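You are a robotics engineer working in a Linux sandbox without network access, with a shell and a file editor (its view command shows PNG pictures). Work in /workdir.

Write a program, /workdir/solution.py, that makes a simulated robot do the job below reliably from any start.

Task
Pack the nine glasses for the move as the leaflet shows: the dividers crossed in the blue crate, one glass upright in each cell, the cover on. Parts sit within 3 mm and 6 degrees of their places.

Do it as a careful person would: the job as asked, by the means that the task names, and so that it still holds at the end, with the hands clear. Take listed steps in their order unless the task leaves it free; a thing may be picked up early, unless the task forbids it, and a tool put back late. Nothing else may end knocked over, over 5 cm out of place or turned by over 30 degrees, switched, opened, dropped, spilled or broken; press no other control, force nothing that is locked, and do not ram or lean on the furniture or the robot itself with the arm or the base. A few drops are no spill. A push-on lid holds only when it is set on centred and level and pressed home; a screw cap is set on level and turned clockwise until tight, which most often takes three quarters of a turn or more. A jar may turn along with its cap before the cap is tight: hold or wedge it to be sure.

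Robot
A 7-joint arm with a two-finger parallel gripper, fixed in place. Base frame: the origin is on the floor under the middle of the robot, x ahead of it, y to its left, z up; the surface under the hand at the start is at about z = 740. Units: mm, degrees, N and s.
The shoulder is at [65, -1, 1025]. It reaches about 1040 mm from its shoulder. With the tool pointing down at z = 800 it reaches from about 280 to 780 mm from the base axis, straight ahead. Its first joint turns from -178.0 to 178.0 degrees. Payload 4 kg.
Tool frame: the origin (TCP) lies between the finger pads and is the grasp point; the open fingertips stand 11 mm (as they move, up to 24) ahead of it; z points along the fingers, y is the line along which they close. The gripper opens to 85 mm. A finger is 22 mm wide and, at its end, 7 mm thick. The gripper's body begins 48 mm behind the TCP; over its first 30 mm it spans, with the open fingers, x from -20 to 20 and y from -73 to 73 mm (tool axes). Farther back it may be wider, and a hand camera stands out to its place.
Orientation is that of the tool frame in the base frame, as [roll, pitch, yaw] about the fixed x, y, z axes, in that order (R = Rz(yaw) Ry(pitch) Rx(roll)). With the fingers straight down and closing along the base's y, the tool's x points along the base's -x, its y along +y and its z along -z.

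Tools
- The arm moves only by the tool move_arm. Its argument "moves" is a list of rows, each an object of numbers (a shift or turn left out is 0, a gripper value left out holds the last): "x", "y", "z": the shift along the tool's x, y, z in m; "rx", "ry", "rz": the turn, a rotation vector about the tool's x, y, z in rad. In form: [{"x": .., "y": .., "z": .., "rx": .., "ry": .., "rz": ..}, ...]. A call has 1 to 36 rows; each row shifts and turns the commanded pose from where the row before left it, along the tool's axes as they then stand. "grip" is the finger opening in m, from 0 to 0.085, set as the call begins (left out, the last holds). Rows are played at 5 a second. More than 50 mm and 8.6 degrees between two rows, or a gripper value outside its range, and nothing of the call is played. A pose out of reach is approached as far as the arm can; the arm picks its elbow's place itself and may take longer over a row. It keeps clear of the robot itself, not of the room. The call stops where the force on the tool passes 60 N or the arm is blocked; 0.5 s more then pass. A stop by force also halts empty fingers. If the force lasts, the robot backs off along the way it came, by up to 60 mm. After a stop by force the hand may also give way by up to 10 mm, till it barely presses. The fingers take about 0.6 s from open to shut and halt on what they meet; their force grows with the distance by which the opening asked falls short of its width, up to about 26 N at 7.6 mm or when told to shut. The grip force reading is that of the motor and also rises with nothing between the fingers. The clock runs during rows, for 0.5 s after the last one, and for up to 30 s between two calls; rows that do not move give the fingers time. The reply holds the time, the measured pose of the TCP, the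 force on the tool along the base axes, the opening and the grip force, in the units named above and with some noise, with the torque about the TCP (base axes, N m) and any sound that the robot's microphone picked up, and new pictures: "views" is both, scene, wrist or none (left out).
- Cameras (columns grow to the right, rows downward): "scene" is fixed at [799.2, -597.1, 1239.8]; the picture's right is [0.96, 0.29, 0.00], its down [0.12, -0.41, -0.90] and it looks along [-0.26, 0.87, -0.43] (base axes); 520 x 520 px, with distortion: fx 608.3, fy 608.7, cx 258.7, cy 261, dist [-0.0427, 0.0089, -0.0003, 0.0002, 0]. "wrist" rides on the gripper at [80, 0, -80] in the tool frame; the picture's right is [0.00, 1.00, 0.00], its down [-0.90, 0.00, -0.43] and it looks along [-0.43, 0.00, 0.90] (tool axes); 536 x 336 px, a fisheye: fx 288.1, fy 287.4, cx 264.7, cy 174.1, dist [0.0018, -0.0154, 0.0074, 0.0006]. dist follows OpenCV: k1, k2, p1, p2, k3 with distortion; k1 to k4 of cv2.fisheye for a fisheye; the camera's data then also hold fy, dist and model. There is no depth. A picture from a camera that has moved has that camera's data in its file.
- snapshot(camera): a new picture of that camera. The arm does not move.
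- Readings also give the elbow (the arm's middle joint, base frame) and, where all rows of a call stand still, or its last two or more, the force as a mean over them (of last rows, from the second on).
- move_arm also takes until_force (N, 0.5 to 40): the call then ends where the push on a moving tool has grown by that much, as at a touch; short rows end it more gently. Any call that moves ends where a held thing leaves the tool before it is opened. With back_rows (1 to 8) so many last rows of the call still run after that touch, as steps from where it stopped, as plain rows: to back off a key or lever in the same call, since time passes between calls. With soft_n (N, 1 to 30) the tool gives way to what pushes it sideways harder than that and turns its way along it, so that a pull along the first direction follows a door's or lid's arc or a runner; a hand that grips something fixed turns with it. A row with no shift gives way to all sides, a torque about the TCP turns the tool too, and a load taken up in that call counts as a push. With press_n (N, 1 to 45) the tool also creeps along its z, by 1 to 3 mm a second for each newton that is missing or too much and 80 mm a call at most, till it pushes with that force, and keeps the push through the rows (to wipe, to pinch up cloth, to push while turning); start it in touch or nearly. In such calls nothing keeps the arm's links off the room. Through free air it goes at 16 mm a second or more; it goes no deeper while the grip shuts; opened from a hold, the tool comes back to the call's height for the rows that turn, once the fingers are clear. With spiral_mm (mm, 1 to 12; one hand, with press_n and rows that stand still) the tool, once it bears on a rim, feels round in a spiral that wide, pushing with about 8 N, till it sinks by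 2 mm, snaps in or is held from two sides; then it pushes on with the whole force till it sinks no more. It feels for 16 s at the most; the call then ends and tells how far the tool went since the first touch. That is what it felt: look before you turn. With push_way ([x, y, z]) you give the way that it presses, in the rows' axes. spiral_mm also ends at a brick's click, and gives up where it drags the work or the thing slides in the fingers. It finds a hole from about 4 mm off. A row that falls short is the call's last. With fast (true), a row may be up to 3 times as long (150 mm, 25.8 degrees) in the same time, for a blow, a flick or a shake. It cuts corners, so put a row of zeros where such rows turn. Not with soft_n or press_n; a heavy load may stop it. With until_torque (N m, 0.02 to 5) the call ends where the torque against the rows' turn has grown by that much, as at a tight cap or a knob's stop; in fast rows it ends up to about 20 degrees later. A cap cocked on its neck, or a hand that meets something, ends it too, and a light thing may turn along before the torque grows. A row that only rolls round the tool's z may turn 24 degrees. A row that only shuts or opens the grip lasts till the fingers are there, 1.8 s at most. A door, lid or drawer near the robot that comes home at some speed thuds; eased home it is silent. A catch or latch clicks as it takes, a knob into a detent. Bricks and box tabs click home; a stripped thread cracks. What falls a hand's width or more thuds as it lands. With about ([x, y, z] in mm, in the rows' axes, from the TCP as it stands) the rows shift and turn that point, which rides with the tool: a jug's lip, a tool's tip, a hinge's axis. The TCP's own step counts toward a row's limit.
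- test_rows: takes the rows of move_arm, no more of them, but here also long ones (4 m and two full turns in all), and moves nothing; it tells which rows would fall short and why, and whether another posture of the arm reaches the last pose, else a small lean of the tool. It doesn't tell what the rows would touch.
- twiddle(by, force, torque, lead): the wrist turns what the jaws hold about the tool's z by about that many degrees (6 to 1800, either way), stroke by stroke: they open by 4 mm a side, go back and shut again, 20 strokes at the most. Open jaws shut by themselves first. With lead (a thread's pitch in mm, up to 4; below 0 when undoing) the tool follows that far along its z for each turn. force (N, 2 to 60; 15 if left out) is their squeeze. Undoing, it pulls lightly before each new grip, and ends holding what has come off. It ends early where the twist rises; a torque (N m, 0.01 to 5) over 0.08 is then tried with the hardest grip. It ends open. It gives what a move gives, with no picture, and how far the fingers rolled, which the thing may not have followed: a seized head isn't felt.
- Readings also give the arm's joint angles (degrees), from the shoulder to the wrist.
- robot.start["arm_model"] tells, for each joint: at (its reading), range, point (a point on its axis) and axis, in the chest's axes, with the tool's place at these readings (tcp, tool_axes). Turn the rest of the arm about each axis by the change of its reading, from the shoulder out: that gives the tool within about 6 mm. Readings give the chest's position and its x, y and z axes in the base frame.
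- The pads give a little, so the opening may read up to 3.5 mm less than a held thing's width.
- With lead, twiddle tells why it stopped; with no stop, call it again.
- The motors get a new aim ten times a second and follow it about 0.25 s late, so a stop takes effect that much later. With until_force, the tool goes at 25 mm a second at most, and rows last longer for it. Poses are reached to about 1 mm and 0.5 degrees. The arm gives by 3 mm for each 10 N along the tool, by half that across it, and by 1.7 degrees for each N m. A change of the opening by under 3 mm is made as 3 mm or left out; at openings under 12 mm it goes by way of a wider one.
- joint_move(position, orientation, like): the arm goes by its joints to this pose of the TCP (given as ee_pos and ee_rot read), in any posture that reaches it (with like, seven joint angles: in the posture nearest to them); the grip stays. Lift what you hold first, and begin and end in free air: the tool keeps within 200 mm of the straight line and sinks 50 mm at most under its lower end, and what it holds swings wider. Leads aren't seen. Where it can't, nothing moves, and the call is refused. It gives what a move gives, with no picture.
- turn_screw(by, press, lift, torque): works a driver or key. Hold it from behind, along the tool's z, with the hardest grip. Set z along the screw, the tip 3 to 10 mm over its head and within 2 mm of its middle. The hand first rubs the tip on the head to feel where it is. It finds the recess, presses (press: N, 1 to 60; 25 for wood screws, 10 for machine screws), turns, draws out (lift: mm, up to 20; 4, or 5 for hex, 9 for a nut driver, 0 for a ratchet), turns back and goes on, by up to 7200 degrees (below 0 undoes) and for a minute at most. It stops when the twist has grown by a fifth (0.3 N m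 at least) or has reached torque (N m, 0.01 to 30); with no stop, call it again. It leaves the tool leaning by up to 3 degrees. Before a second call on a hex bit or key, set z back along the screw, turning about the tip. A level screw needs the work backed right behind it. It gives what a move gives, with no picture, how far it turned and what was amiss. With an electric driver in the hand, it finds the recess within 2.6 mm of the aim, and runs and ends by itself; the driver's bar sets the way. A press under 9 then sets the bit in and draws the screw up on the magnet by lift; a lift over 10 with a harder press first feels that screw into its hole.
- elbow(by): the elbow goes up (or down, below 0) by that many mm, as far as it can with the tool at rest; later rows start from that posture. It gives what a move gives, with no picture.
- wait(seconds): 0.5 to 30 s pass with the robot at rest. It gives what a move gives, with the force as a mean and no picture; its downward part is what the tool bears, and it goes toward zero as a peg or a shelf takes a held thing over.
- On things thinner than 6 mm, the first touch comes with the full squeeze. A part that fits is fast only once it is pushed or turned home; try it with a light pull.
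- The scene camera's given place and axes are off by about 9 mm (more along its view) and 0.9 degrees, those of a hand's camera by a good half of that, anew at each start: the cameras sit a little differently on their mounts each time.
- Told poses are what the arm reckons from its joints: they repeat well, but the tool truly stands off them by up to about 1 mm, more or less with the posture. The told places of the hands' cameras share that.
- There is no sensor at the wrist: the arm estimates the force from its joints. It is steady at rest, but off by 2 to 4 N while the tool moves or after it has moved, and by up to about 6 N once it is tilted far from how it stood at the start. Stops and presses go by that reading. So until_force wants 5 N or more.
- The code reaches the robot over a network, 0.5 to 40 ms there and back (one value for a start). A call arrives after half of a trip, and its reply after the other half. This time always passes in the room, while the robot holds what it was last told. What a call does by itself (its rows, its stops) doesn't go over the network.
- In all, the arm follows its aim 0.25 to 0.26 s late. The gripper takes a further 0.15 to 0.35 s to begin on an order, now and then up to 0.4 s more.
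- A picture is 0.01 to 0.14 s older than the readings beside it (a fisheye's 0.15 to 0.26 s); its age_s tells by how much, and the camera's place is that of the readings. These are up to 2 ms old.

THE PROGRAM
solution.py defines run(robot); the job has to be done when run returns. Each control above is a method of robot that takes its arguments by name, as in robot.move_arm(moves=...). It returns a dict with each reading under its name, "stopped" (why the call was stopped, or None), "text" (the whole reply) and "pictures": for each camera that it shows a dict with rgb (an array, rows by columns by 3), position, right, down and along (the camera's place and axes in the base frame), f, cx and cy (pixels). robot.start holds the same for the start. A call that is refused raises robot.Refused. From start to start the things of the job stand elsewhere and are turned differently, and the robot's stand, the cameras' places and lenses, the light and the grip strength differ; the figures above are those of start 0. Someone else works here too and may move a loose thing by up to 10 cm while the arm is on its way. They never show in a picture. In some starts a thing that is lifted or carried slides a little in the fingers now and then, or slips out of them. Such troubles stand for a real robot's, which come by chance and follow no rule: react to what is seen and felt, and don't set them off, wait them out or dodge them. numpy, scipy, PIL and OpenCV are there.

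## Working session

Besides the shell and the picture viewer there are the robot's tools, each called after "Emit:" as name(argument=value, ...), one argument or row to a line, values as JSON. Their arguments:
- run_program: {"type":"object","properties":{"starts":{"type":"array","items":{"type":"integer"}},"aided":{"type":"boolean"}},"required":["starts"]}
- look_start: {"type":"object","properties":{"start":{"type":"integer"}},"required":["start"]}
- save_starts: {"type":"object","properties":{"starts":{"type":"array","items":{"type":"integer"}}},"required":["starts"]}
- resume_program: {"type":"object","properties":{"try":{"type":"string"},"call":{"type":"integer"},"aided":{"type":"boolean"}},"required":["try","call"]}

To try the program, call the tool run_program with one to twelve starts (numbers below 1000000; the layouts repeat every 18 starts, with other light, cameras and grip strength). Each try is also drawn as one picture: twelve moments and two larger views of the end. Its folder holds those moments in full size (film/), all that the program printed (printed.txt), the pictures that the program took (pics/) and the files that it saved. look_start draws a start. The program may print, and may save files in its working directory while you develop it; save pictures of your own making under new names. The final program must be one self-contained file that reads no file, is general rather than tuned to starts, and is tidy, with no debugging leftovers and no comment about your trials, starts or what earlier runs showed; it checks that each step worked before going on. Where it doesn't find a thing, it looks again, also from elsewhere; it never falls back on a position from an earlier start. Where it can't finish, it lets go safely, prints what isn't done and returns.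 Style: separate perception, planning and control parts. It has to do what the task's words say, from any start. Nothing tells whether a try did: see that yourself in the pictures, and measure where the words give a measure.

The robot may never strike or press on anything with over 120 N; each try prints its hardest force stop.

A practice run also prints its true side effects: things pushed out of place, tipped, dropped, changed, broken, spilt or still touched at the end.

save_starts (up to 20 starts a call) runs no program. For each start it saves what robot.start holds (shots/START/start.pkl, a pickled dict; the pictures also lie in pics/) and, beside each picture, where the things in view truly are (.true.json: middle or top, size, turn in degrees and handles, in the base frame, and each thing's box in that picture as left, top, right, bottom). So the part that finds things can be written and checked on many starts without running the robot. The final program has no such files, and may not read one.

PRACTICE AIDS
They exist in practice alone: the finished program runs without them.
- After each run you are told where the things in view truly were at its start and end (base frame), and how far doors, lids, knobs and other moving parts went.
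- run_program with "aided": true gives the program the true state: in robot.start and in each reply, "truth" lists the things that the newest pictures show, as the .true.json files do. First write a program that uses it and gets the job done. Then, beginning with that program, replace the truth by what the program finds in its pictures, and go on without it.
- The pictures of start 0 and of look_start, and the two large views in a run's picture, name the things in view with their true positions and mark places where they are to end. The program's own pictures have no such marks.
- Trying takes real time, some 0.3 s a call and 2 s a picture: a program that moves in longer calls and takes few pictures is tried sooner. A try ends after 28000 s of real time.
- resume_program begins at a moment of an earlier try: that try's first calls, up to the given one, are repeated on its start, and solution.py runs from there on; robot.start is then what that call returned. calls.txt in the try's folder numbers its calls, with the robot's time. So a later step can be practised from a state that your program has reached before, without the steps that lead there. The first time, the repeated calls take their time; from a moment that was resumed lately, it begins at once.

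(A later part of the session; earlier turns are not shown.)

```bash
cd /workdir/dev/parts; cat head.py consts.py geom.py shapes.py camera.py
```

```text
"""Packs nine glasses into a crate: two pairs of crossed dividers, one glass to each cell, then the cover."""

from contextlib import suppress
from functools import partial

import cv2
import numpy as np
from scipy import ndimage
from scipy.optimize import least_squares
from scipy.spatial.transform import Rotation

# Sizes of the kit, in mm.
TABLE_GUESS = 740.0
BOARD_THICKNESS = 12.0
RIM_HEIGHT, RIM_HALF, BASE_HALF = 52.4, 90.85, 93.0
LEDGE_DEPTH, LEDGE_HALF = 20.7, 99.75
FLOOR_DEPTH = 47.4
CELL_PITCH = 59.0
DIVIDER_LENGTH, DIVIDER_HEIGHT, DIVIDER_THICKNESS, DIVIDER_CUT = 173.0, 50.0, 4.0, 4.0
GLASS_LIP, GLASS_RADIUS, GLASS_FOOT, GLASS_HEIGHT = 24.7, 24.4, 22.8, 77.5
COVER_HALF, COVER_HEIGHT, COVER_SEAT = 96.6, 56.0, 37.6
KNOB_RADIUS, KNOB_STEM, KNOB_HEIGHT = 18.45, 15.2, 28.0

# The room round the crate, in mm along its axes (x towards the rack), and what stands in it.
BENCH_LOW, BENCH_HIGH = np.array([-575.0, -600.0]), np.array([700.0, 280.0])
STAGE_MIDDLE, STAGE_HALF = np.array([-260.0, 0.0]), np.array([60.0, 100.0])
CLEAR_HEIGHT = 44.0

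# Finger openings for going round each part.
DIVIDER_OPENING, GLASS_OPENING, END_OPENING, KNOB_OPENING = 18.0, 66.0, 85.0, 62.0

# Views of the crate for calibration (turn, distance, tilt, offset to the side), and spots to look down on.
CALIBRATION_VIEWS = [(120, 200, 25, 0), (60, 200, 0, 0), (0, 260, 25, 90), (0, 260, 25, -90), (-60, 200, 0, 0),
                     (-120, 200, 25, 0)]
RACK_SPOTS = [(130, 0), (250, 0)]
BENCH_SPOTS = [(260, -90), (200, 90), (0, -90), (-200, 90), (-260, -90), (-420, 90), (-460, -80)]
# --------------------------------------------------------------------------------------
# Geometry
# --------------------------------------------------------------------------------------

UP = np.array([0.0, 0.0, 1.0])


def wrap(angle, period=360.0):
    return (angle + period / 2) % period - period / 2


def angle_of(vector):
    return np.degrees(np.arctan2(vector[1], vector[0]))


def unit(vector):
    return vector / np.linalg.norm(vector, axis=-1, keepdims=True)


def direction(angle):
    return turn_z(angle)[:, 0]


def turn_z(angle):
    c, s = np.cos(np.radians(angle)), np.sin(np.radians(angle))
    return np.array([[c, -s, 0], [s, c, 0], [0, 0, 1.0]])


def turn_by(degrees):
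    return Rotation.from_rotvec(np.radians(degrees)).as_matrix()


class Pose:
    """A rigid placement: axes R and origin p."""

    def __init__(self, R, p):
        self.R, self.p = np.array(R, float), np.array(p, float)

    def __matmul__(self, other):
        return Pose(self.R @ other.R, self.R @ other.p + self.p)

    def __call__(self, points):
        return np.asarray(points, float) @ self.R.T + self.p

    def inverse(self):
        return Pose(self.R.T, -self.R.T @ self.p)

    def shifted(self, shift):
        return Pose(self.R, self.p + shift)

    def raised(self, rise):
        return self.shifted(rise * UP)

    def at_height(self, z):
        return self.raised(z - self.p[2])

    def backed(self, distance):
        """For a tool pose: drawn back along the fingers."""
        return self.shifted(-distance * self.R[:, 2])

    def nudged(self, change):
        """Shifted by change[:3] along, and turned by change[3:] about, its own axes."""
        return self @ Pose(turn_by(change[3:]), change[:3])

    @property
    def angle(self):
        return np.degrees(Rotation.from_matrix(self.R).magnitude())

    @property
    def yaw(self):
        return angle_of(self.R[:, 0])

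    @property
    def heading(self):
        """For a tool pose: the side on which the hand's camera stands."""
        return angle_of(self.R[:, 1]) + 90.0


def level(point, yaw=0.0):
    return Pose(turn_z(yaw), point)


def tool_pose(point, heading, tilt=0.0):
    """The tool pointing down, its fingers leaning towards the heading by tilt."""
    return Pose(turn_z(heading) @ np.diag([1.0, -1.0, -1.0]) @ turn_by([0, tilt, 0]), point)
# --------------------------------------------------------------------------------------
# Shapes of the parts and of the hand
# --------------------------------------------------------------------------------------

class Solid:
    """A convex body given as a stack of rings, whose outline can be looked for in pictures."""

    def __init__(self, rings, spacing, seams=True):
        rings = np.array(rings, float)
        self.corners = rings.reshape(-1, 3)
        self.middle = self.corners.mean(axis=0)
        after = np.roll(rings, -1, axis=1)
        sides = unit(np.cross(after[:-1] - rings[:-1], rings[1:] - rings[:-1]))
        sides *= np.sign(np.sum(sides * (rings[:-1] - self.middle), axis=-1, keepdims=True))
        cap = np.broadcast_to(unit(rings[-1].mean(axis=0) - rings[0].mean(axis=0)), sides[:1].shape)
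        faces = np.concatenate([-cap, sides, cap])
        edges = [(rings, after, faces[:-1], faces[1:])]
        if seams:
            edges.append((rings[:-1], rings[1:], sides, np.roll(sides, 1, axis=1)))
        samples = []
        for group in edges:
            for a, b, left, right in zip(*(part.reshape(-1, 3) for part in group)):
                length = np.linalg.norm(b - a)
                count = max(1, int(round(length / spacing)))
                samples += [(a + (b - a) * (k + 0.5) / count, (b - a) / length, left, right) for k in range(count)]
        self.points, self.tangents, self.left, self.right = np.array(samples).transpose(1, 0, 2)

    def outline(self, eye):
        """Points of the outline as seen from eye, with their tangents and outward directions."""
        sight = unit(self.points - eye)
        on = np.sum(sight * self.left, axis=1) * np.sum(sight * self.right, axis=1) < 0
        on &= np.abs(np.sum(sight * self.tangents, axis=1)) < 0.95
        outward = unit(np.cross(self.tangents[on], sight[on]))
        outward *= np.sign(np.sum(outward * (self.points[on] - self.middle), axis=1, keepdims=True))
        return self.points[on], self.tangents[on], outward


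def square(half, z):
    return [(half, half, z), (-half, half, z), (-half, -half, z), (half, -half, z)]


def circle(radius, z, count=48):
    angles = np.linspace(0, 2 * np.pi, count, endpoint=False)
    return np.column_stack([radius * np.cos(angles), radius * np.sin(angles), np.full(count, float(z))])


def divider_face(y):
    x, z, cut = DIVIDER_LENGTH / 2, DIVIDER_HEIGHT / 2, DIVIDER_CUT
    half = [(x - cut, -z), (x, cut - z), (x, z - cut), (x - cut, z)]
    return [(side * a, y, side * b) for side in (1, -1) for a, b in half]


CRATE = Solid([square(BASE_HALF, -RIM_HEIGHT), square(LEDGE_HALF, -LEDGE_DEPTH - 6),
               square(LEDGE_HALF, -LEDGE_DEPTH), square(RIM_HALF, 0)], 4.0, seams=False)
DIVIDER = Solid([divider_face(-DIVIDER_THICKNESS / 2), divider_face(DIVIDER_THICKNESS / 2)], 1.3)
GLASS = Solid([circle(GLASS_FOOT, -GLASS_HEIGHT / 2), circle(GLASS_RADIUS, GLASS_HEIGHT / 2)], 2.5)
GLASS_RIM = Solid([circle(GLASS_LIP, GLASS_HEIGHT / 2 - 0.3), circle(GLASS_LIP, GLASS_HEIGHT / 2)], 2.5, seams=False)
COVER = Solid([square(COVER_HALF, -COVER_HEIGHT), square(COVER_HALF, 0)], 4.0)
KNOB = Solid([circle(KNOB_STEM, 0), circle(KNOB_RADIUS, KNOB_HEIGHT - 8), circle(KNOB_RADIUS, KNOB_HEIGHT - 3.4),
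              circle(KNOB_STEM, KNOB_HEIGHT)], 2.5, seams=False)


def fingertip(opening):
    """How far the fingertips stand ahead of the tool's origin."""
    return np.sqrt(57.15 ** 2 - (opening / 2 - 5.1) ** 2) - 32.3


def hand_boxes(opening):
    """The hand as boxes (low corner, high corner) in the tool's frame; the fingers come first."""
    half, tip = opening / 2, fingertip(opening)
    right = np.array([[(-11, half, tip - 37), (11, half + 7, tip)],
                      [(-13.5, half, tip - 50), (13.5, half + 16, tip - 32)],
                      [(-19.5, half, tip - 62), (19.5, half + 24, tip - 41)],
                      [(-19.5, half / 2, -50), (19.5, half + 31, tip - 52)]])
    left = np.where([False, True, False], -right[:, ::-1], right)
    body = [[(-20, -half - 31, -80), (20, half + 31, -48)], [(-46, -46, -310), (46, 46, -80)],
            [(-65, -20, -105), (-20, 20, -55)], [(40, -20, -110), (100, 20, -66)],
            [(40, -48, -165), (92, 48, -130)]]
    return np.concatenate([right, left, body])
# --------------------------------------------------------------------------------------
# Perception: pictures and the fitting of outlines
# --------------------------------------------------------------------------------------

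def told_pose(picture):
    axes = np.column_stack([picture["right"], picture["down"], picture["along"]])
    return Pose(Rotation.from_matrix(axes).as_matrix(), picture["position"])


class View:
    """One picture, split into colour channels, with the camera and the hand as they stood.

    seat is the camera's told place on the tool; mount is how far it truly sits off that place.
    """

    def __init__(self, picture, seat, opening, mount):
        self.told = told_pose(picture)
        self.fisheye = picture["model"] == "fisheye"
        self.focal = np.array([picture["f"], picture["fy"]])
        self.centre = np.array([picture["cx"], picture["cy"]])
        self.dist = np.array(picture["dist"])
        self.tool, self.opening = self.told @ seat.inverse(), opening
        self.camera = self.told.nudged(mount) if self.fisheye else self.told
        red, green, blue = balanced(picture["rgb"]).transpose(2, 0, 1)
        self.light = (red + green + blue) / 3
        self.green = green - (red + blue) / 2
        self.blue = blue - red
        self.brown = red - blue
        self.size = np.array(red.shape[::-1])

    def share(self, channel, blur=1.0):
        """A colour channel as a share of the brightness."""
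        return cv2.GaussianBlur(getattr(self, channel), (0, 0), blur) / (cv2.GaussianBlur(self.light, (0, 0), blur) + 15)

    def project(self, points):
        q = (np.asarray(points) - self.camera.p) @ self.camera.R
        r = np.hypot(q[..., 0], q[..., 1]) + 1e-9
        return q[..., :2] * (self.bend(np.arctan2(r, q[..., 2])) / r)[..., None] * self.focal + self.centre

    def bend(self, angle):
        """Distance from the picture's centre, in focal lengths, of a ray at this angle to the axis."""
        k = self.dist
        if self.fisheye:
            s = np.minimum(angle, 1.4) ** 2
            return angle * (1 + s * (k[0] + s * (k[1] + s * (k[2] + s * k[3]))))
        r = np.tan(np.minimum(angle, 1.0))
        return r * (1 + r * r * (k[0] + r * r * k[1]))

    def rays(self, pixels):
        q = (np.asarray(pixels, float) - self.centre) / self.focal
        r = np.hypot(q[..., 0], q[..., 1]) + 1e-9
        angles = np.linspace(0, 1.4 if self.fisheye else 0.9, 600)
        angle = np.interp(r, self.bend(angles), angles)
        local = np.concatenate([q * (np.sin(angle) / r)[..., None], np.cos(angle)[..., None]], axis=-1)
        return local @ self.camera.R.T

    def on_level(self, pixels, z):
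        """Where the rays through these pixels meet the height z."""
        rays = self.rays(pixels)
        return self.camera.p + rays * ((z - self.camera.p[2]) / np.minimum(rays[..., 2:], -1e-3))

    def inside(self, pixels, margin=3):
        return np.all((pixels >= margin) & (pixels <= self.size - 1 - margin), axis=-1)

    def hidden(self, points, margin=1.0):
        """Which of these points the fingers hide."""
        to_tool = self.tool.inverse()
        eye = to_tool(self.camera.p)
        sight = to_tool(points) - eye
        sight = np.where(np.abs(sight) < 1e-6, 1e-6, sight)
        hit = np.zeros(sight.shape[:-1], bool)
        for low, high in hand_boxes(self.opening)[:9]:
            a, b = (low - margin - eye) / sight, (high + margin - eye) / sight
            near, far = np.minimum(a, b).max(axis=-1), np.maximum(a, b).min(axis=-1)
            hit |= (near < far) & (near > 0) & (near < 1)
        return hit

    def sees(self, points):
        return self.inside(self.project(points)) & ~self.hidden(points)

    def read(self, image, points):
        """An image's values at points that lie beyond the hand; not a number where they are out of sight."""
        coarse = np.mgrid[2:self.size[0]:4, 2:self.size[1]:4].T
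        blocked = self.hidden(self.camera.p + 400 * self.rays(coarse), 2.0)
        pixels = self.project(points)
        seen = self.inside(pixels) & (sample(blocked.astype(np.float32), (pixels - 2) / 4) == 0)
        return np.where(seen, sample(image, pixels), np.nan)


def balanced(rgb):
    """The picture with its grey surfaces made neutral and its exposure evened out a little."""
    rgb = np.asarray(rgb, np.float32)
    pixels = cv2.blur(rgb, (3, 3))[::3, ::3].reshape(-1, 3)
    pixels = pixels[(pixels.min(axis=1) > 20) & (pixels.max(axis=1) < 245)]
    casts, cast = np.log(pixels / pixels[:, 1:2]), np.zeros(3, np.float32)
    for tolerance in (0.25, 0.15, 0.1, 0.1):
        grey = casts[np.abs(casts - cast).max(axis=1) < tolerance]
        if len(grey) > 200:
            cast = np.median(grey, axis=0)
    return rgb * np.exp(-cast)


def sample(image, pixels):
    return ndimage.map_coordinates(image, [pixels[..., 1], pixels[..., 0]], order=1, mode="nearest")


def grid(frame, half_x, half_y, step):
    """Points on the frame's plane, in rows along its x axis."""
    x, y = np.meshgrid(np.arange(-half_x, half_x + 0.1, step), np.arange(-half_y, half_y + 0.1, step))
    return frame(np.stack([x, y, 0 * x], axis=-1))


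def agreed(layers, least=2):
    """The lowest value that the views give for each point, or zero if too few of them see it."""
    layers = np.array(layers)
    seen = np.isfinite(layers)
    return np.where(seen.sum(axis=0) >= least, np.where(seen, layers, np.inf).min(axis=0), 0).astype(np.float32)


# For each channel: the least fall across a part's outline that counts as an edge, per pixel.
LEAST_FALL = {"blue": 4.0, "brown": 4.0, "green": 1.3, "light": 2.5}


class Edges:
    """The places in one view where the outline of a part was found near where it was expected."""

    def __init__(self, view, solid, channel, pose, reach):
        points, tangents, outward = solid.outline(pose.inverse()(view.camera.p))
        seen = view.sees(pose(points))
        points, tangents, outward = points[seen], tangents[seen], outward[seen]
        pixels = view.project(pose(points))
        along = unit(view.project(pose(points + 0.1 * tangents)) - pixels)
        across = along[:, ::-1] * [1, -1]
        across *= np.sign(np.sum(across * (view.project(pose(points + 0.1 * outward)) - pixels), axis=1, keepdims=True))
        steps = np.arange(-reach - 3, reach + 3.01, 0.5)
        lines = pixels[:, None] + steps[:, None] * across[:, None]
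        profile = sum(sample(getattr(view, channel), lines + side * along[:, None]) for side in (-1, 0, 1)) / 3
        fall = -2 * ndimage.gaussian_filter1d(profile, 1.8, axis=1, order=1, mode="nearest")
        if channel == "light":
            fall = np.abs(fall)
        peaks = (fall >= np.roll(fall, 1, axis=1)) & (fall > np.roll(fall, -1, axis=1)) & (np.abs(steps) <= reach)
        peaks &= (fall > LEAST_FALL[channel]) & view.inside(lines, 2)
        if channel in ("blue", "brown"):
            peaks &= np.roll(profile, 4, axis=1) > 2 * LEAST_FALL[channel]
            peaks &= np.roll(profile, -5, axis=1) < 0.5 * np.roll(profile, 4, axis=1)
        found = peaks.any(axis=1)
        best = np.argmax(peaks * fall * np.exp(-0.5 * (steps / reach) ** 2), axis=1)[found]
        before, at, after = (fall[found][np.arange(len(best)), best + k] for k in (-1, 0, 1))
        offset = steps[best] + 0.25 * (before - after) / (before - 2 * at + after - 1e-9)
        self.view, self.expected = view, len(points)
        self.points, self.across = points[found], across[found]
        self.pixels = pixels[found] + offset[:, None] * self.across

    def misses(self, pose):
        return np.sum((self.view.project(pose(self.points)) - self.pixels) * self.across, axis=1)


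class Fit:
    """Moves a part from a guess until its outline lies on the edges in the views.

    slack tells how far the guess may be off, along and about the part's own axes (mm, degrees; 0 fixes it).
    match is the share of the visible outline that ends on an edge, for the piece that fits worst.
    """

    def __init__(self, views, parts, guess, slack, reaches=(8, 4, 2)):
        slack = np.asarray(slack, float)
        free = np.eye(6)[slack > 0] * slack

        def errors(values):
            pose = guess.nudged(values @ free)
            misses = np.concatenate([edge.misses(pose) for edge in edges]) / scale
            return np.r_[np.sign(misses) * np.sqrt(np.log1p(misses ** 2)) * scale, values]

        values, self.pose = np.zeros(len(free)), guess
        for reach in reaches:
            edges = [Edges(view, solid, channel, self.pose, reach) for view in views for solid, channel in parts]
            scale = max(1.0, reach / 4)
            values = least_squares(errors, values, max_nfev=12, x_scale="jac").x
            self.pose = guess.nudged(values @ free)
        self.edges = edges
        hits = np.reshape([np.sum(np.exp(-0.5 * edge.misses(self.pose) ** 2)) for edge in edges], (len(views), -1))
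        expected = np.reshape([edge.expected for edge in edges], hits.shape)
        self.match = np.min(hits.sum(axis=0) / np.maximum(expected.sum(axis=0), 20))
```

```bash
cd /workdir/dev/parts; cat plan.py control.py
```

```text
# --------------------------------------------------------------------------------------
# Planning: the places of the parts, and grasps that the arm can reach with room to spare
# --------------------------------------------------------------------------------------

def divider_seats():
    """The four places in the crate's frame, each with whether its divider has the slots up."""
    z, offsets = DIVIDER_HEIGHT / 2 - FLOOR_DEPTH, (CELL_PITCH / 2, -CELL_PITCH / 2)
    return ([(level([0, y, z], 0), True) for y in offsets]
            + [(level([x, 0, z], 90), False) for x in offsets])


def glass_seats():
    """The nine places in the crate's frame, row by row from the back."""
    pitch, z = CELL_PITCH + 0.3, GLASS_HEIGHT / 2 - FLOOR_DEPTH
    return [level([i * pitch, j * pitch, z]) for j in (1, 0, -1) for i in (-1, 0, 1)]


def cover_seat():
    return level([0, 0, COVER_SEAT])


def clearance(tool, opening, obstacles, crate):
    """The least room between the hand and the obstacle points or the ends of the bench."""
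    boxes = hand_boxes(opening)
    local = tool.inverse()(obstacles)
    gaps = np.maximum(np.maximum(boxes[:, None, 0] - local, local - boxes[:, None, 1]), 0)
    corners = np.array([boxes[:, pick, [0, 1, 2]] for pick in np.ndindex(2, 2, 2)]).reshape(-1, 3)
    corners = (crate.inverse() @ tool)(corners)[:, :2]
    return min(np.linalg.norm(gaps, axis=-1).min(), (corners - BENCH_LOW).min(), (BENCH_HIGH - corners).min())


class Planner:
    """Chooses among tool poses by the arm's reach, the turn of its wrist and the room round the hand."""

    def __init__(self, start):
        model = start["arm_model"]
        joints = np.array(model["point"])
        self.shoulder = np.array(start["chest position"]) + [*joints[0, :2], joints[1, 2]]
        self.hand_length = np.linalg.norm(model["tcp"] - joints[5])
        self.span = np.linalg.norm(joints[3] - joints[1]) + np.linalg.norm(joints[5] - joints[3])

    def bearing(self, point):
        """Direction of a point as seen from the arm's first joint."""
        return angle_of(point - self.shoulder)

    def wrist_turn(self, tool):
        """How far the hand is turned from pointing its camera away from the robot."""
        return wrap(tool.heading - self.bearing(tool.p))

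    def stretch(self, tool):
        return np.linalg.norm(tool.backed(self.hand_length).p - self.shoulder) / self.span

    def reachable(self, tool):
        return 0.37 < self.stretch(tool) < 0.95 and abs(self.wrist_turn(tool)) < 152

    def viewpoint(self, target, distance, heading, tilt, seat):
        """The tool pose from which the hand's camera looks at a point, drawn in as far as the reach asks."""
        tool = tool_pose(np.zeros(3), heading, tilt)
        tool = tool.shifted(target - (tool @ seat)([0, 0, distance]))
        for _ in range(30):
            if self.stretch(tool) > 0.93:
                tool = tool.shifted(-10 * direction(self.bearing(tool.p)))
            elif self.stretch(tool) < 0.42:
                tool = tool.shifted(10 * direction(self.bearing(tool.p)))
        return tool

    def cost(self, tools, opening=None, obstacles=None, crate=None):
        if not all(self.reachable(tool) for tool in tools):
            return np.inf
        room = 20 if obstacles is None else min(clearance(tool, opening, obstacles, crate) for tool in tools)
        if room < 2:
            return np.inf
        return 25 * max(12 - room, 0) + 0.5 * max(abs(self.wrist_turn(tool)) for tool in tools)

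    @staticmethod
    def cheapest(options):
        cost, choice = min(options, key=lambda option: option[0], default=(np.inf, None))
        return choice if np.isfinite(cost) else None

    def turned_seat(self, crate, seat, held, turns):
        """Of the turns of a part that fill its place equally well, the one that suits the wrist."""
        seats = [seat @ level(np.zeros(3), turn) for turn in turns]
        return self.cheapest((self.cost([crate @ seat @ held.inverse()]), seat) for seat in seats)

    def divider_grasp(self, divider, camera_offset, obstacles, crate):
        """By the top edge, so far off the middle that the camera looks straight down on one end."""
        offset = np.clip(DIVIDER_LENGTH / 2 - 4 - camera_offset, 0, 12)
        options = []
        for heading in (divider.yaw, divider.yaw + 180):
            for depth, extra in ((8, 0), (-4, 200)):
                grasp = tool_pose(divider.p + offset * direction(heading), heading).raised(DIVIDER_HEIGHT / 2 - depth)
                options.append((extra + self.cost([grasp], DIVIDER_OPENING, obstacles, crate), grasp))
        return self.cheapest(options)

    def glass_grasp(self, glass, obstacles, crate):
        """From above, just under the rim, with the fingers where the neighbours leave most room."""
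        point = glass.p + (GLASS_HEIGHT / 2 - 2) * UP
        grasps = [tool_pose(point, crate.yaw + turn) for turn in np.arange(0, 360, 7.5)]
        return self.cheapest((self.cost([grasp], GLASS_OPENING, obstacles, crate), grasp) for grasp in grasps)

    def standing_up(self, glass, obstacles, crate):
        """For a glass that lies on the stage: a slanted grasp, and its upright pose after a quarter turn."""
        if np.any(np.abs(crate.inverse()(glass.p)[:2] - STAGE_MIDDLE) > STAGE_HALF + 20):
            return None
        heading = angle_of(-glass.R[:, 2])
        grasp = tool_pose(glass([4, 0, 8]), heading, 48)
        upright = level(glass.p, heading).at_height(crate.p[2] - RIM_HEIGHT + GLASS_HEIGHT / 2)
        tools = [grasp, upright @ glass.inverse() @ grasp]
        tools += [tool.backed(60) for tool in tools]
        return (grasp, upright) if np.isfinite(self.cost(tools, GLASS_OPENING, obstacles, crate)) else None

    def bringing_over(self, glass, obstacles, crate):
        """For a lying glass: a grasp across it or by its ends, its opening, and a pose to lay it on the stage."""
        height = crate.p[2] - RIM_HEIGHT + (GLASS_RADIUS + GLASS_FOOT) / 2
        places = []
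        for shift in sorted(np.ndindex(3, 5), key=lambda k: abs(k[0] - 1) + abs(k[1] - 2)):
            spot = crate([*(STAGE_MIDDLE + STAGE_HALF * (np.array(shift) / [1, 2] - 1)), 0])
            if np.linalg.norm((obstacles - spot)[:, :2], axis=1).min() > 70:
                for turn in (0, 20, -20, 90, -90):
                    place = lying_pose(spot, crate.yaw + turn).at_height(height)
                    ready = self.standing_up(place, obstacles, crate) is not None
                    places.append((place, len(places) + abs(turn) + 400 * (not ready)))
            if sum(extra < 400 for _, extra in places) >= 4:
                break
        options = []
        for turn in (0, 90, 180, 270):
            opening = END_OPENING if turn % 180 else GLASS_OPENING - 4
            grasp = tool_pose(glass.p + 10 * UP, angle_of(glass.R[:, 2]) + turn)
            for place, extra in places:
                cost = self.cost([grasp, place @ glass.inverse() @ grasp], opening, obstacles, crate)
                options.append((cost + extra + 150 * bool(turn % 180), (grasp, opening, place)))
        return self.cheapest(options)

    def cover_grasp(self, cover, rise):
        """By the knob, with the fingers leaning outwards as far as the reach asks."""
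        heading = self.bearing(cover.p) - cover.yaw
        for tilt in range(0, 50, 5):
            grasp = cover @ tool_pose([0, 0, KNOB_HEIGHT + min(tilt / 10, 2)], heading, tilt)
            if self.stretch(grasp.raised(rise)) < 0.93:
                return grasp
        return None
# --------------------------------------------------------------------------------------
# Control: the arm
# --------------------------------------------------------------------------------------

class Setback(Exception):
    """A step did not go as planned; it may be tried again."""


class Arm:
    """Moves the tool to poses given in the base frame, and takes pictures."""

    def __init__(self, robot, planner):
        self.robot, self.planner = robot, planner
        self.note(robot.start)
        self.seat = self.pose.inverse() @ told_pose(robot.start["pictures"]["wrist"])
        self.mount = np.zeros(6)
        self.width = None

    def note(self, reply):
        self.pose = Pose(Rotation.from_euler("xyz", reply["ee_rot"], degrees=True).as_matrix(), reply["ee_pos"])
        self.opening = reply["opening"]
        self.last_joint = reply["joint angles"][-1]
        self.stopped = reply["stopped"]

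    def rows(self, start, goal, step):
        """Rows from one pose to another; the hand turns the way that its last joint allows."""
        planner = self.planner
        wound = planner.wrist_turn(start)
        if abs(wound) > 160:
            wound = self.last_joint + wrap(wound - self.last_joint)
        turn = planner.wrist_turn(goal) - wound + wrap(planner.bearing(goal.p) - planner.bearing(start.p))
        lean = Rotation.from_matrix(start.R.T @ turn_z(-turn) @ goal.R).as_rotvec()
        angle = abs(turn) + np.degrees(np.linalg.norm(lean))
        count = max(1, int(np.ceil(max(np.linalg.norm(goal.p - start.p) / step, angle / 7.5))))
        weights = np.ones(count) if count < 3 else np.r_[0.5, np.ones(count - 1), 0.5]
        rows, last = [], start
        for s in np.cumsum(weights) / weights.sum():
            pose = Pose(turn_z(s * turn) @ start.R @ Rotation.from_rotvec(s * lean).as_matrix(),
                        start.p + s * (goal.p - start.p))
            change = last.inverse() @ pose
            values = np.r_[change.p / 1000, Rotation.from_matrix(change.R).as_rotvec()]
            rows.append(dict(zip(("x", "y", "z", "rx", "ry", "rz"), map(float, values))))
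            last = pose
        return rows

    def play(self, goals, step, rest, **options):
        """Goes through the poses in straight lines; tells whether the move was stopped."""
        rows, last = [], self.pose
        for goal in goals:
            rows += self.rows(last, goal, step)
            last = goal
        rows += [{"x": 0.0}] * rest
        for first in range(0, len(rows), 36):
            self.note(self.robot.move_arm(moves=rows[first:first + 36], **options))
            if self.stopped:
                break
        stopped = self.stopped
        if self.width is not None:
            if stopped:
                self.note(self.robot.wait(seconds=0.5))
            if self.opening < self.width - min(self.width / 2, 6):
                self.width = None
                raise Setback("the part slipped out of the fingers")
        return bool(stopped)

    def move(self, *goals, step=40.0, rest=2, **options):
        if self.play(goals, step, rest, **options):
            raise Setback("a move through free air was stopped")

    def touch(self, goal):
        """Goes slowly towards a pose; tells whether it met something."""
        return self.play([goal], 5.0, 0, until_force=8)

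    def settle(self, goal, tolerance=0.3):
        """Goes to a pose nearby and trims away what the tool is still off it."""
        for _ in range(4):
            error = self.pose.inverse() @ goal
            if np.linalg.norm(error.p) < tolerance and error.angle < tolerance:
                return
            self.move(goal, step=20.0)
        if np.linalg.norm(self.pose.p - goal.p) > 2:
            raise Setback("the arm cannot reach the pose")

    def travel(self, goal, height, opening=None):
        """Goes to a pose by way of a safe height."""
        if self.pose.p[2] < height - 5:
            self.move(self.pose.at_height(height), step=25.0, rest=0)
        way = [goal.at_height(height)] if goal.p[2] < height - 5 else []
        self.move(*way, goal, rest=3, **({} if opening is None else {"grip": opening / 1000}))

    def open(self, opening):
        self.width = None
        self.move(rest=1, grip=opening / 1000)
        self.move()

    def shut(self, width):
        """Shuts the fingers on a part of about this width."""
        self.open(0.0)
        if not -min(width / 2, 4) < self.opening - width < 3:
            raise Setback("the fingers did not close on the part")
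        self.width = self.opening

    def view(self, camera="wrist"):
        return View(self.robot.snapshot(camera=camera)["pictures"][camera], self.seat, self.opening, self.mount)
```

```bash
cd /workdir/dev/parts; cat job.py; cat ../t_plan.py ../debug.py
```

```text
# --------------------------------------------------------------------------------------
# Control: the job
# --------------------------------------------------------------------------------------

class GiveUp(Exception):
    """A step failed again and again."""


def need(condition, trouble):
    if not condition:
        raise Setback(trouble)


def fitted(fit, least, trouble):
    need(fit.match > least, trouble)
    return fit.pose


class Job:
    """Packs the crate step by step, and keeps what is known of the things on the bench."""

    def __init__(self, robot):
        self.planner = Planner(robot.start)
        self.arm = Arm(robot, self.planner)
        self.crate = self.cover = self.origin = None
        self.dividers, self.glasses, self.packed = [], [], []
        self.steps = [("finding the crate", self.locate_crate)]
        self.steps += [(f"divider {k + 1}", partial(self.set_divider, *seat)) for k, seat in enumerate(divider_seats())]
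        self.steps += [(f"glass {k + 1}", partial(self.pack_glass, seat)) for k, seat in enumerate(glass_seats())]
        self.steps += [("the cover", self.put_cover)]

    def work(self):
        while self.steps:
            name, step = self.steps[0]
            for attempt in range(8):
                try:
                    step(again=attempt > 0)
                    break
                except Setback as setback:
                    print(f"{name}: {setback}")
                    self.let_go()
            else:
                raise GiveUp(name)
            self.steps.pop(0)

    @property
    def rim(self):
        return TABLE_GUESS + BOARD_THICKNESS + RIM_HEIGHT if self.crate is None else self.crate.p[2]

    @property
    def board(self):
        return self.rim - RIM_HEIGHT

    def obstacles(self, but=None):
        """Points on the things that the hand has to keep off."""
        things = [(CRATE, self.crate)] + [(GLASS, glass) for glass in self.glasses + self.packed if glass is not but]
        if self.cover is not None:
            things += [(COVER, self.cover), (KNOB, self.cover)]
        return np.concatenate([pose(solid.points[::3 if solid is GLASS else 1]) for solid, pose in things])

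    # Looking round

    def go(self, goal, opening):
        """Takes the empty hand to a pose, over everything on the bench."""
        self.arm.travel(goal, self.rim + CLEAR_HEIGHT + 35, opening)
        return self.arm.view()

    def look(self, target, distance, heading, tilt=25):
        return self.go(self.planner.viewpoint(target, distance, heading, tilt, self.arm.seat), END_OPENING)

    def look_down(self, spots, distance=300):
        return [self.look(self.crate([x, y, 0]), distance, self.crate.yaw + 90) for x, y in spots]

    def search_crate(self):
        """Looks for the crate where the fixed camera shows blue, and else all over the bench."""
        spots = [spot_crate(self.arm.view("scene"), self.rim)]
        spots += [(self.planner.shoulder + 520 * direction(angle)) * [1, 1, 0] + self.rim * UP for angle in (0, 45, 90, -45)]
        for spot in spots:
            for _ in range(2):
                if spot is not None:
                    view = self.look(spot, 330, self.planner.bearing(spot))
                    crate = find_crate(view, self.rim)
                    if crate is not None:
                        return crate, view
                    spot = spot_crate(view, self.rim)
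        raise Setback("the crate is not in sight")

    def locate_crate(self, again=False):
        """Finds the crate and the side of its rack, calibrates the hand's camera and surveys the bench."""
        crate, overview = self.search_crate()
        bearing = self.planner.bearing(crate.p)
        views = [overview] + [self.look(crate.p + aside * direction(bearing + 90), distance, bearing + turn, tilt)
                              for turn, distance, tilt, aside in CALIBRATION_VIEWS]
        right = bearing - 90 + wrap(crate.yaw - bearing, 90)
        for turn in (0, 180, 90, -90):
            self.crate = level(crate.p, right + turn)
            rack = self.look_down(RACK_SPOTS)
            self.arm.mount, self.crate, matches = calibrate(views + rack, self.crate)
            need(np.median(matches) > 0.7, "the views of the crate do not agree")
            self.note_dividers(rack + [overview])
            if len(self.dividers) >= 4:
                self.note_bench(rack + [overview] + self.look_down(BENCH_SPOTS))
                return
        raise Setback("the dividers are not in sight")

    def note_dividers(self, views):
        self.dividers = [(divider, slots_up(views, divider)) for divider in find_dividers(views, self.crate)]

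    def note_bench(self, views):
        self.glasses = find_glasses(views, self.crate)
        self.cover = find_cover(views, self.crate)

    def check_crate(self):
        """A view of the crate from above, in which it is found anew."""
        view, = self.look_down([(0, -20)], 260)
        crate = refit_crate(view, self.crate) or find_crate(view, self.rim) or self.search_crate()[0]
        self.crate = level(crate.p, self.crate.yaw + wrap(crate.yaw - self.crate.yaw, 90)).at_height(self.rim)
        return view

    # Taking and putting down

    def take(self, grasp, opening, width, rise):
        """Goes round a part with the open fingers and shuts them."""
        self.origin = grasp, opening, rise
        self.arm.settle(grasp.backed(min(np.linalg.norm(grasp.p - self.arm.pose.p), 50)), 0.6)
        need(not self.arm.touch(grasp), "the fingers met something on their way to the part")
        self.arm.shut(width)

    def align(self, seat, held, hover, measure, in_crate=True):
        """Steers the held part over its seat; gives the tool pose at which it will sit there."""
        for _ in range(3):
            view = self.arm.view()
            if in_crate:
                crate = refit_crate(view, self.crate)
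                need(crate is not None, "the crate is not where it was")
                self.crate = crate
            part = fitted(measure([view], view.tool @ held), 0.3, "the part does not sit in the fingers as it did")
            held = view.tool.inverse() @ part
            goal = self.crate @ seat @ part.inverse() @ self.arm.pose
            error = self.arm.pose.inverse() @ goal.raised(hover)
            self.arm.settle(goal.raised(hover))
            if np.linalg.norm(error.p) < 3 and error.angle < 2:
                break
        return goal

    def lower(self, goal, tolerance):
        """Lowers the held part until it rests, which has to be at the goal's height, and lets go."""
        for _ in range(2):
            self.arm.touch(goal.raised(-6))
            if self.arm.pose.p[2] - goal.p[2] < tolerance:
                self.arm.open(self.origin[1])
                return
            self.arm.move(self.arm.pose.raised(4))
        raise Setback("the part does not go all the way down")

    def let_go(self):
        """Puts back what the hand holds, or else sets it down where it is, and draws the hand back."""
        arm = self.arm
        if arm.width is not None:
            grasp, _, rise = self.origin
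            with suppress(Setback):
                arm.travel(grasp.raised(min(rise, 60)), grasp.p[2] + rise)
            with suppress(Setback):
                arm.touch(arm.pose.at_height(grasp.p[2] - 4))
        with suppress(Setback):
            if self.origin is not None and arm.opening < self.origin[1] - 3:
                arm.open(self.origin[1])
            if arm.pose.p[2] < self.rim + CLEAR_HEIGHT + 30:
                arm.move(arm.pose.backed(50), step=20.0)

    # The dividers

    def divider_seated(self, view, seat):
        fit = fit_divider([view], self.crate @ seat, (1, 1, 4, 0, 0, 1), (6, 3, 2))
        return fit.match > 0.5 and np.linalg.norm(fit.pose.p - self.crate(seat.p)) < 3

    def set_divider(self, seat, up, again):
        if again:
            if self.divider_seated(self.check_crate(), seat):
                return
            self.note_dividers(self.look_down(RACK_SPOTS + [(190, -60)]))
        choices = [divider for divider, slots in self.dividers if slots == up]
        need(choices, "no such divider is in sight")
        divider = min(choices, key=lambda pose: np.linalg.norm(pose.p - self.crate.p))
        self.dividers = [item for item in self.dividers if item[0] is not divider]
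        grasp = self.planner.divider_grasp(divider, self.arm.seat.nudged(self.arm.mount).p[0], self.obstacles(), self.crate)
        need(grasp is not None, "there is no room to take the divider")

        view = self.go(grasp.backed(90), DIVIDER_OPENING)
        seen = fitted(fit_divider([view], divider, (4, 3, 0, 0, 0, 2), (8, 4, 2)), 0.6, "the divider has moved")
        need(slots_up([view], seen) == up, "the divider's slots point the wrong way")
        rise = CLEAR_HEIGHT + RIM_HEIGHT
        self.take(seen @ divider.inverse() @ grasp, DIVIDER_OPENING, DIVIDER_THICKNESS, rise)
        measure = partial(fit_divider, slack=(3, 1.5, 0, 0, 0, 1), reaches=(12, 5, 2))
        view = self.arm.view()
        held = view.tool.inverse() @ fitted(measure([view], seen), 0.5, "the divider is not between the fingers")

        seat = self.planner.turned_seat(self.crate, seat, held, (0, 180))
        need(seat is not None, "the divider's place is out of reach")
        hover = DIVIDER_HEIGHT + 8
        self.arm.travel((self.crate @ seat @ held.inverse()).raised(hover), self.arm.pose.p[2] + rise)
        self.lower(self.align(seat, held, hover, measure), 7)
        self.arm.move(self.arm.pose.backed(90), rest=3)
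        need(self.divider_seated(self.arm.view(), seat), "the divider does not sit in its place")

    # The glasses

    def replace_glass(self, old, *new):
        self.glasses = [glass for glass in self.glasses if glass is not old] + list(new)

    def close_in(self, glass, grasp, opening, back):
        """Goes to just before a grasp and finds the glass there; gives None if it lies the other way round."""
        view = self.go(grasp.backed(back), opening)
        seen = fitted(fit_glass([view], glass, self.board, 6, (12, 5, 2)), 0.55, "the glass has moved")
        self.replace_glass(glass, seen)
        need(not stray_glass(view, self.glasses + self.packed, seen.p), "another glass has come near")
        return seen if seen.R[:, 2] @ glass.R[:, 2] > 0 else None

    def pack_glass(self, seat, again):
        if again:
            view = self.check_crate()
            self.note_bench([view] + self.look_down(BENCH_SPOTS))
            if fit_rim([view], self.crate @ seat).match > 0.6:
                return self.centre_glass(view, seat)
        for _ in range(6):
            if self.advance_glass(seat):
                return
        raise Setback("the glass does not come to stand")

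    def advance_glass(self, seat):
        """Packs a standing glass, or else brings a lying one a step on; tells whether the cell is filled."""
        for glass in sorted(self.glasses, key=lambda pose: (not stands(pose), np.linalg.norm(pose.p - self.crate.p))):
            situation = glass, self.obstacles(but=glass), self.crate
            if stands(glass):
                if grasp := self.planner.glass_grasp(*situation):
                    self.insert_glass(glass, grasp, seat)
                    return True
            elif plan := self.planner.standing_up(*situation):
                return self.stand_up(glass, *plan)
            elif plan := self.planner.bringing_over(*situation):
                return self.bring_over(glass, *plan)
        raise Setback("no glass that can be taken is in sight")

    def hold_glass(self, guess, slack):
        view = self.arm.view()
        fit = Fit([view], [(GLASS, "green"), (GLASS_RIM, "green")], guess, slack, (10, 4, 2))
        return view.tool.inverse() @ fitted(fit, 0.3, "the glass is not between the fingers")

    def insert_glass(self, glass, grasp, seat):
        seen = self.close_in(glass, grasp, GLASS_OPENING, 50)
        rise = self.rim + CLEAR_HEIGHT + GLASS_HEIGHT / 2 - seen.p[2]
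        self.take(grasp.shifted(seen.p - glass.p), GLASS_OPENING, 2 * GLASS_RADIUS, rise)
        held = self.hold_glass(level(seen.p, grasp.heading), (3, 3, 0, 0, 0, 0))
        self.replace_glass(seen)

        turned = self.planner.turned_seat(self.crate, seat, held, (45, 135, 225, 315))
        need(turned is not None, "the cell is out of reach")
        hover = CLEAR_HEIGHT + FLOOR_DEPTH
        self.arm.travel((self.crate @ turned @ held.inverse()).raised(hover), self.arm.pose.p[2] + rise)
        self.lower(self.align(turned, held, hover, fit_held_glass), 4)
        self.arm.move(self.arm.pose.backed(75), rest=3)
        self.centre_glass(self.arm.view(), seat)

    def centre_glass(self, view, seat):
        """Checks a glass in its cell, and sets it nearer to the middle if it is off."""
        for _ in range(3):
            self.crate = refit_crate(view, self.crate) or self.crate
            glass = fitted(fit_rim([view], self.crate @ seat), 0.5, "the glass does not stand in its cell")
            shift = (self.crate(seat.p) - glass.p) * [1, 1, 0]
            if np.linalg.norm(shift) < 2.3:
                break
            bearing = self.planner.bearing(glass.p)
            heading = bearing + wrap(self.crate.yaw + 45 - bearing, 90)
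            grasp = tool_pose(glass.p + (GLASS_HEIGHT / 2 - 2) * UP, heading)
            self.go(grasp.backed(50), GLASS_OPENING)
            self.take(grasp, GLASS_OPENING, 2 * GLASS_RADIUS, 10)
            self.arm.move(grasp.raised(8), step=10.0)
            self.arm.settle(grasp.shifted(shift).raised(8))
            self.lower(grasp.shifted(shift), 4)
            view = self.go(self.arm.pose.backed(75), GLASS_OPENING)
        self.packed.append(glass)

    def bring_over(self, glass, grasp, opening, place):
        """Lays a lying glass on the free stage beside the crate, with its mouth towards the crate."""
        seen = self.close_in(glass, grasp, opening, 70)
        if seen is not None:
            rise = self.rim + CLEAR_HEIGHT + GLASS_RADIUS - seen.p[2]
            width = GLASS_HEIGHT if opening == END_OPENING else GLASS_RADIUS + GLASS_FOOT
            self.take(seen @ glass.inverse() @ grasp, opening, width, rise)
            goal = place @ glass.inverse() @ grasp
            self.arm.travel(goal.raised(20), self.arm.pose.p[2] + rise)
            self.lower(goal, 8)
            self.arm.move(self.arm.pose.backed(50), step=20.0)
            self.replace_glass(seen, place)

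    def stand_up(self, glass, grasp, upright):
        """Takes a lying glass aslant, turns it by a quarter turn and stands it where it lay."""
        seen = self.close_in(glass, grasp, GLASS_OPENING, 60)
        if seen is not None:
            self.take(seen @ glass.inverse() @ grasp, GLASS_OPENING, GLASS_RADIUS + GLASS_FOOT, 45)
            held = self.hold_glass(seen, (0, 3, 3, 2, 0, 0))
            goal = upright @ held.inverse()
            self.arm.travel(goal.raised(15), self.arm.pose.p[2] + 45)
            self.lower(self.align(self.crate.inverse() @ upright, held, 15, fit_held_glass, in_crate=False), 5)
            self.arm.move(self.arm.pose.backed(60), step=20.0)
            self.replace_glass(seen, upright)

    # The cover

    def cover_seated(self):
        views = self.look_down([(0, -20)], 300)
        fit = fit_cover(views, self.crate @ cover_seat(), (3, 3, 3, 2, 2, 3), (8, 4, 2))
        error = (self.crate @ cover_seat()).inverse() @ fit.pose
        return fit.match > 0.5 and np.linalg.norm(error.p) < 3 and error.angle < 3

    def put_cover(self, again):
        if again or self.cover is None:
            if again and self.cover_seated():
                return
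            near = (300, -60) if self.cover is None else self.crate.inverse()(self.cover.p)[:2]
            self.cover = (find_cover(self.look_down([np.add(near, shift) for shift in ((-70, 0), (70, 0))]), self.crate)
                          or find_cover(self.look_down(BENCH_SPOTS + RACK_SPOTS), self.crate))
            need(self.cover is not None, "the cover is not in sight")
        else:
            view = self.check_crate()
            need(all(fit_rim([view], self.crate @ seat).match > 0.4 for seat in glass_seats()), "a cell looks empty")
        rise = max(self.rim + CLEAR_HEIGHT + COVER_HEIGHT - self.cover.p[2], 30)
        grasp = self.planner.cover_grasp(self.cover, rise)
        need(grasp is not None, "the cover is out of reach")

        view = self.go(grasp.backed(45), KNOB_OPENING)
        seen = fitted(fit_cover([view], self.cover, (6, 6, 2, 1, 1, 5), (12, 5, 2)), 0.5, "the cover has moved")
        self.take(seen @ self.cover.inverse() @ grasp, KNOB_OPENING, 2 * KNOB_RADIUS, rise)
        measure = partial(fit_held_cover, slack=(3, 3, 3, 3, 3, 3))
        view = self.arm.view()
        held = view.tool.inverse() @ fitted(measure([view], seen), 0.5, "the cover is not between the fingers")

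        seat = self.planner.turned_seat(self.crate, cover_seat(), held, (0, 90, 180, 270))
        need(seat is not None, "the cover's place is out of reach")
        hover = CLEAR_HEIGHT + COVER_HEIGHT - COVER_SEAT
        self.arm.travel((self.crate @ seat @ held.inverse()).raised(hover), self.arm.pose.p[2] + rise)
        self.lower(self.align(seat, held, hover, measure, in_crate=False), 4)
        self.cover = self.crate @ seat
        self.arm.move(self.arm.pose.backed(60), step=20.0)
        need(self.cover_seated(), "the cover does not sit on the crate")


def run(robot):
    job = Job(robot)
    try:
        job.work()
        print("The crate is packed.")
    except (GiveUp, robot.Refused):
        with suppress(robot.Refused):
            job.let_go()
        print("Not done:", ", ".join(name for name, _ in job.steps))
from lib import *
import json,time
for k in range(18):
    s=pickle.load(open(f'/workdir/shots/{k}/start.pkl','rb')); P=Planner(s); T={}
    for f in glob.glob(f'/workdir/shots/{k}/pics/*.true.json'):
        j=json.load(open(f)); j=j if isinstance(j,list) else j.get('things',j)
        for t in j: T[(t['name'],tuple(t['centre']))]=t
    T=list(T.values()); ds=sorted([t['centre'] for t in T if 'divider' in t['name']]); C=level(np.array(ds[0])-143*direction(-45),-45).at_height(804.4)
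    class R: start=s
    J=Job(R); J.crate=C; cv=[t for t in T if 'cover' in t['name']][0]; J.cover=level(cv['centre'],cv['yaw']).raised(14)
    J.glasses=[level(t['centre']) if t['tilt']<45 else lying_pose(t['centre'],132) for t in T if 'juice' in t['name']]
    sc=spot_crate(View(s['pictures']['scene'],J.arm.seat,85,np.zeros(6)),804.4)
    g=P.cover_grasp(J.cover,96); seat=P.turned_seat(C,cover_seat(),g.inverse()@J.cover,(0,90,180,270))
    out=[f'{k} C {C.p[:2].round()} spot {np.linalg.norm(sc-C.p):.0f} n {len(J.glasses)} covertilt {np.degrees(np.arccos(-g.R[2,2])):.0f} {seat is not None} div',
         [P.divider_grasp(level(d,45),80,J.obstacles(),C).p[2] for d in ds][-1]]
    seats=glass_seats(); rooms=[]; t0=time.time()
    while J.glasses:
        for gl in sorted(J.glasses,key=lambda p:(not stands(p),np.linalg.norm(p.p-C.p))):
            sit=gl,J.obstacles(but=gl),C
            if stands(gl):
                g=P.glass_grasp(*sit)
                if g: rooms.append((int(clearance(g,66,*sit[1:])))); J.replace_glass(gl); J.packed.append(C@seats.pop(0)); break
            elif pl:=P.standing_up(*sit): rooms.append('S'); J.replace_glass(gl,pl[1]); break
            elif pl:=P.bringing_over(*sit):
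                rooms.append(f'B{pl[1]:.0f} turn {P.wrist_turn(pl[0]):.0f} to {C.inverse()(pl[2].p)[:2].round()} {angle_of(pl[2].R[:,2]):.0f}'); J.replace_glass(gl,pl[2]); break
        else: rooms.append('STUCK'); break
    print(*out,rooms,round(time.time()-t0,1))


# ---- development wrapper (never part of the final program) ----
import pickle, sys, traceback, builtins
np.set_printoptions(precision=1, suppress=True, linewidth=200)
OUT, LOG, STATE = [], [], {}
def print(*a):
    OUT.append(' '.join(map(str, a))); builtins.print(*a)
def note(*a):
    OUT.append('    ' + ' '.join(map(str, a)))
def stack():
    f, names = sys._getframe(2), []
    while f:
        if isinstance(f.f_locals.get('self'), Job) and f.f_code.co_name[0] != '<': names.append(f.f_code.co_name)
        f = f.f_back
    return '/'.join(names[::-1][1:])
class Spy:
    def __init__(self, robot): self.r, self.start, self.Refused, self.seen = robot, robot.start, robot.Refused, {}
    def __getattr__(self, name):
        def call(**k):
            rep = getattr(self.r, name)(**k); arm = STATE['job'].arm; STATE['n'] = STATE.get('n', 0) + 1
            STATE['truth'] = rep.get('truth', [])
            if name == 'snapshot':
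                pic = dict(rep['pictures'][k['camera']]); job = STATE['job']
                pic['rgb'] = cv2.imencode('.png', pic['rgb'])[1]
                LOG.append(dict(tag=stack(), pic=pic, truth=rep.get('truth'), R=arm.pose.R, p=arm.pose.p, opening=arm.opening, seat=(arm.seat.R, arm.seat.p), mount=arm.mount,
                                crate=None if job.crate is None else (job.crate.R, job.crate.p), call=STATE['n']))
                note(f"#{len(LOG) - 1} call {STATE['n']} {stack()}")
            else:
                if rep['stopped'] or 'until_force' in k or rep.get('sound') or 'sound' in rep['text']:
                    note(f"call {STATE['n']} t={rep['time_s']} {stack()} p={rep['ee_pos']} F={rep['wrist_force']} op={rep['opening']} stop={str(rep['stopped'])[:60]} {rep.get('sound', '')}")
                elif 'short' in rep['text'] or 'reach' in rep['text']: note(f"call {STATE['n']} {stack()}", rep['text'][:200])
                STATE['j7'] = max(STATE.get('j7', 0), abs(rep['joint angles'][6])) if STATE['n'] > 3 else 0; STATE['t'] = rep['time_s']
            return rep
        return call
_fitted = fitted
def fitted(fit, least, trouble):
    near = min(STATE['truth'], key=lambda t: np.linalg.norm(t['centre'] - fit.pose.p), default=None)
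    e = STATE['job'].crate.inverse() @ fit.pose
    note(f"  fit {fit.match:.2f} [{trouble[:22]}] in crate {e.p} up {np.degrees(e.R[2, :2])}", '' if near is None else f"- truth {fit.pose.p - near['centre']} tilt {near['tilt']}")
    return _fitted(fit, least, trouble)
_run = run
def run(robot):
    init = Job.__init__
    def spy_init(self, r): STATE['job'] = self; init(self, r)
    Job.__init__ = spy_init
    nb = Job.note_bench
    def spy_bench(self, views):
        nb(self, views); c = self.crate.inverse()
        note('crate', self.crate.p, round(self.crate.yaw, 2), 'mount', self.arm.mount, 'cover', None if self.cover is None else c(self.cover.p), 'dividers', [(int(c(d.p)[0]), u) for d, u in self.dividers])
        note('glasses', len(self.glasses), [(*c(g.p)[:2].round().astype(int).tolist(), 'up' if stands(g) else int(angle_of(g.R[:, 2]))) for g in self.glasses])
    Job.note_bench = spy_bench
    try: _run(Spy(robot))
    except Exception: print(traceback.format_exc())
    finally:
        print('time', STATE.get('t'), 'j7', STATE.get('j7'), 'pics', len(LOG))
        pickle.dump(LOG, open('log.pkl', 'wb')); open('out.txt', 'w').write('\n'.join(OUT))
```

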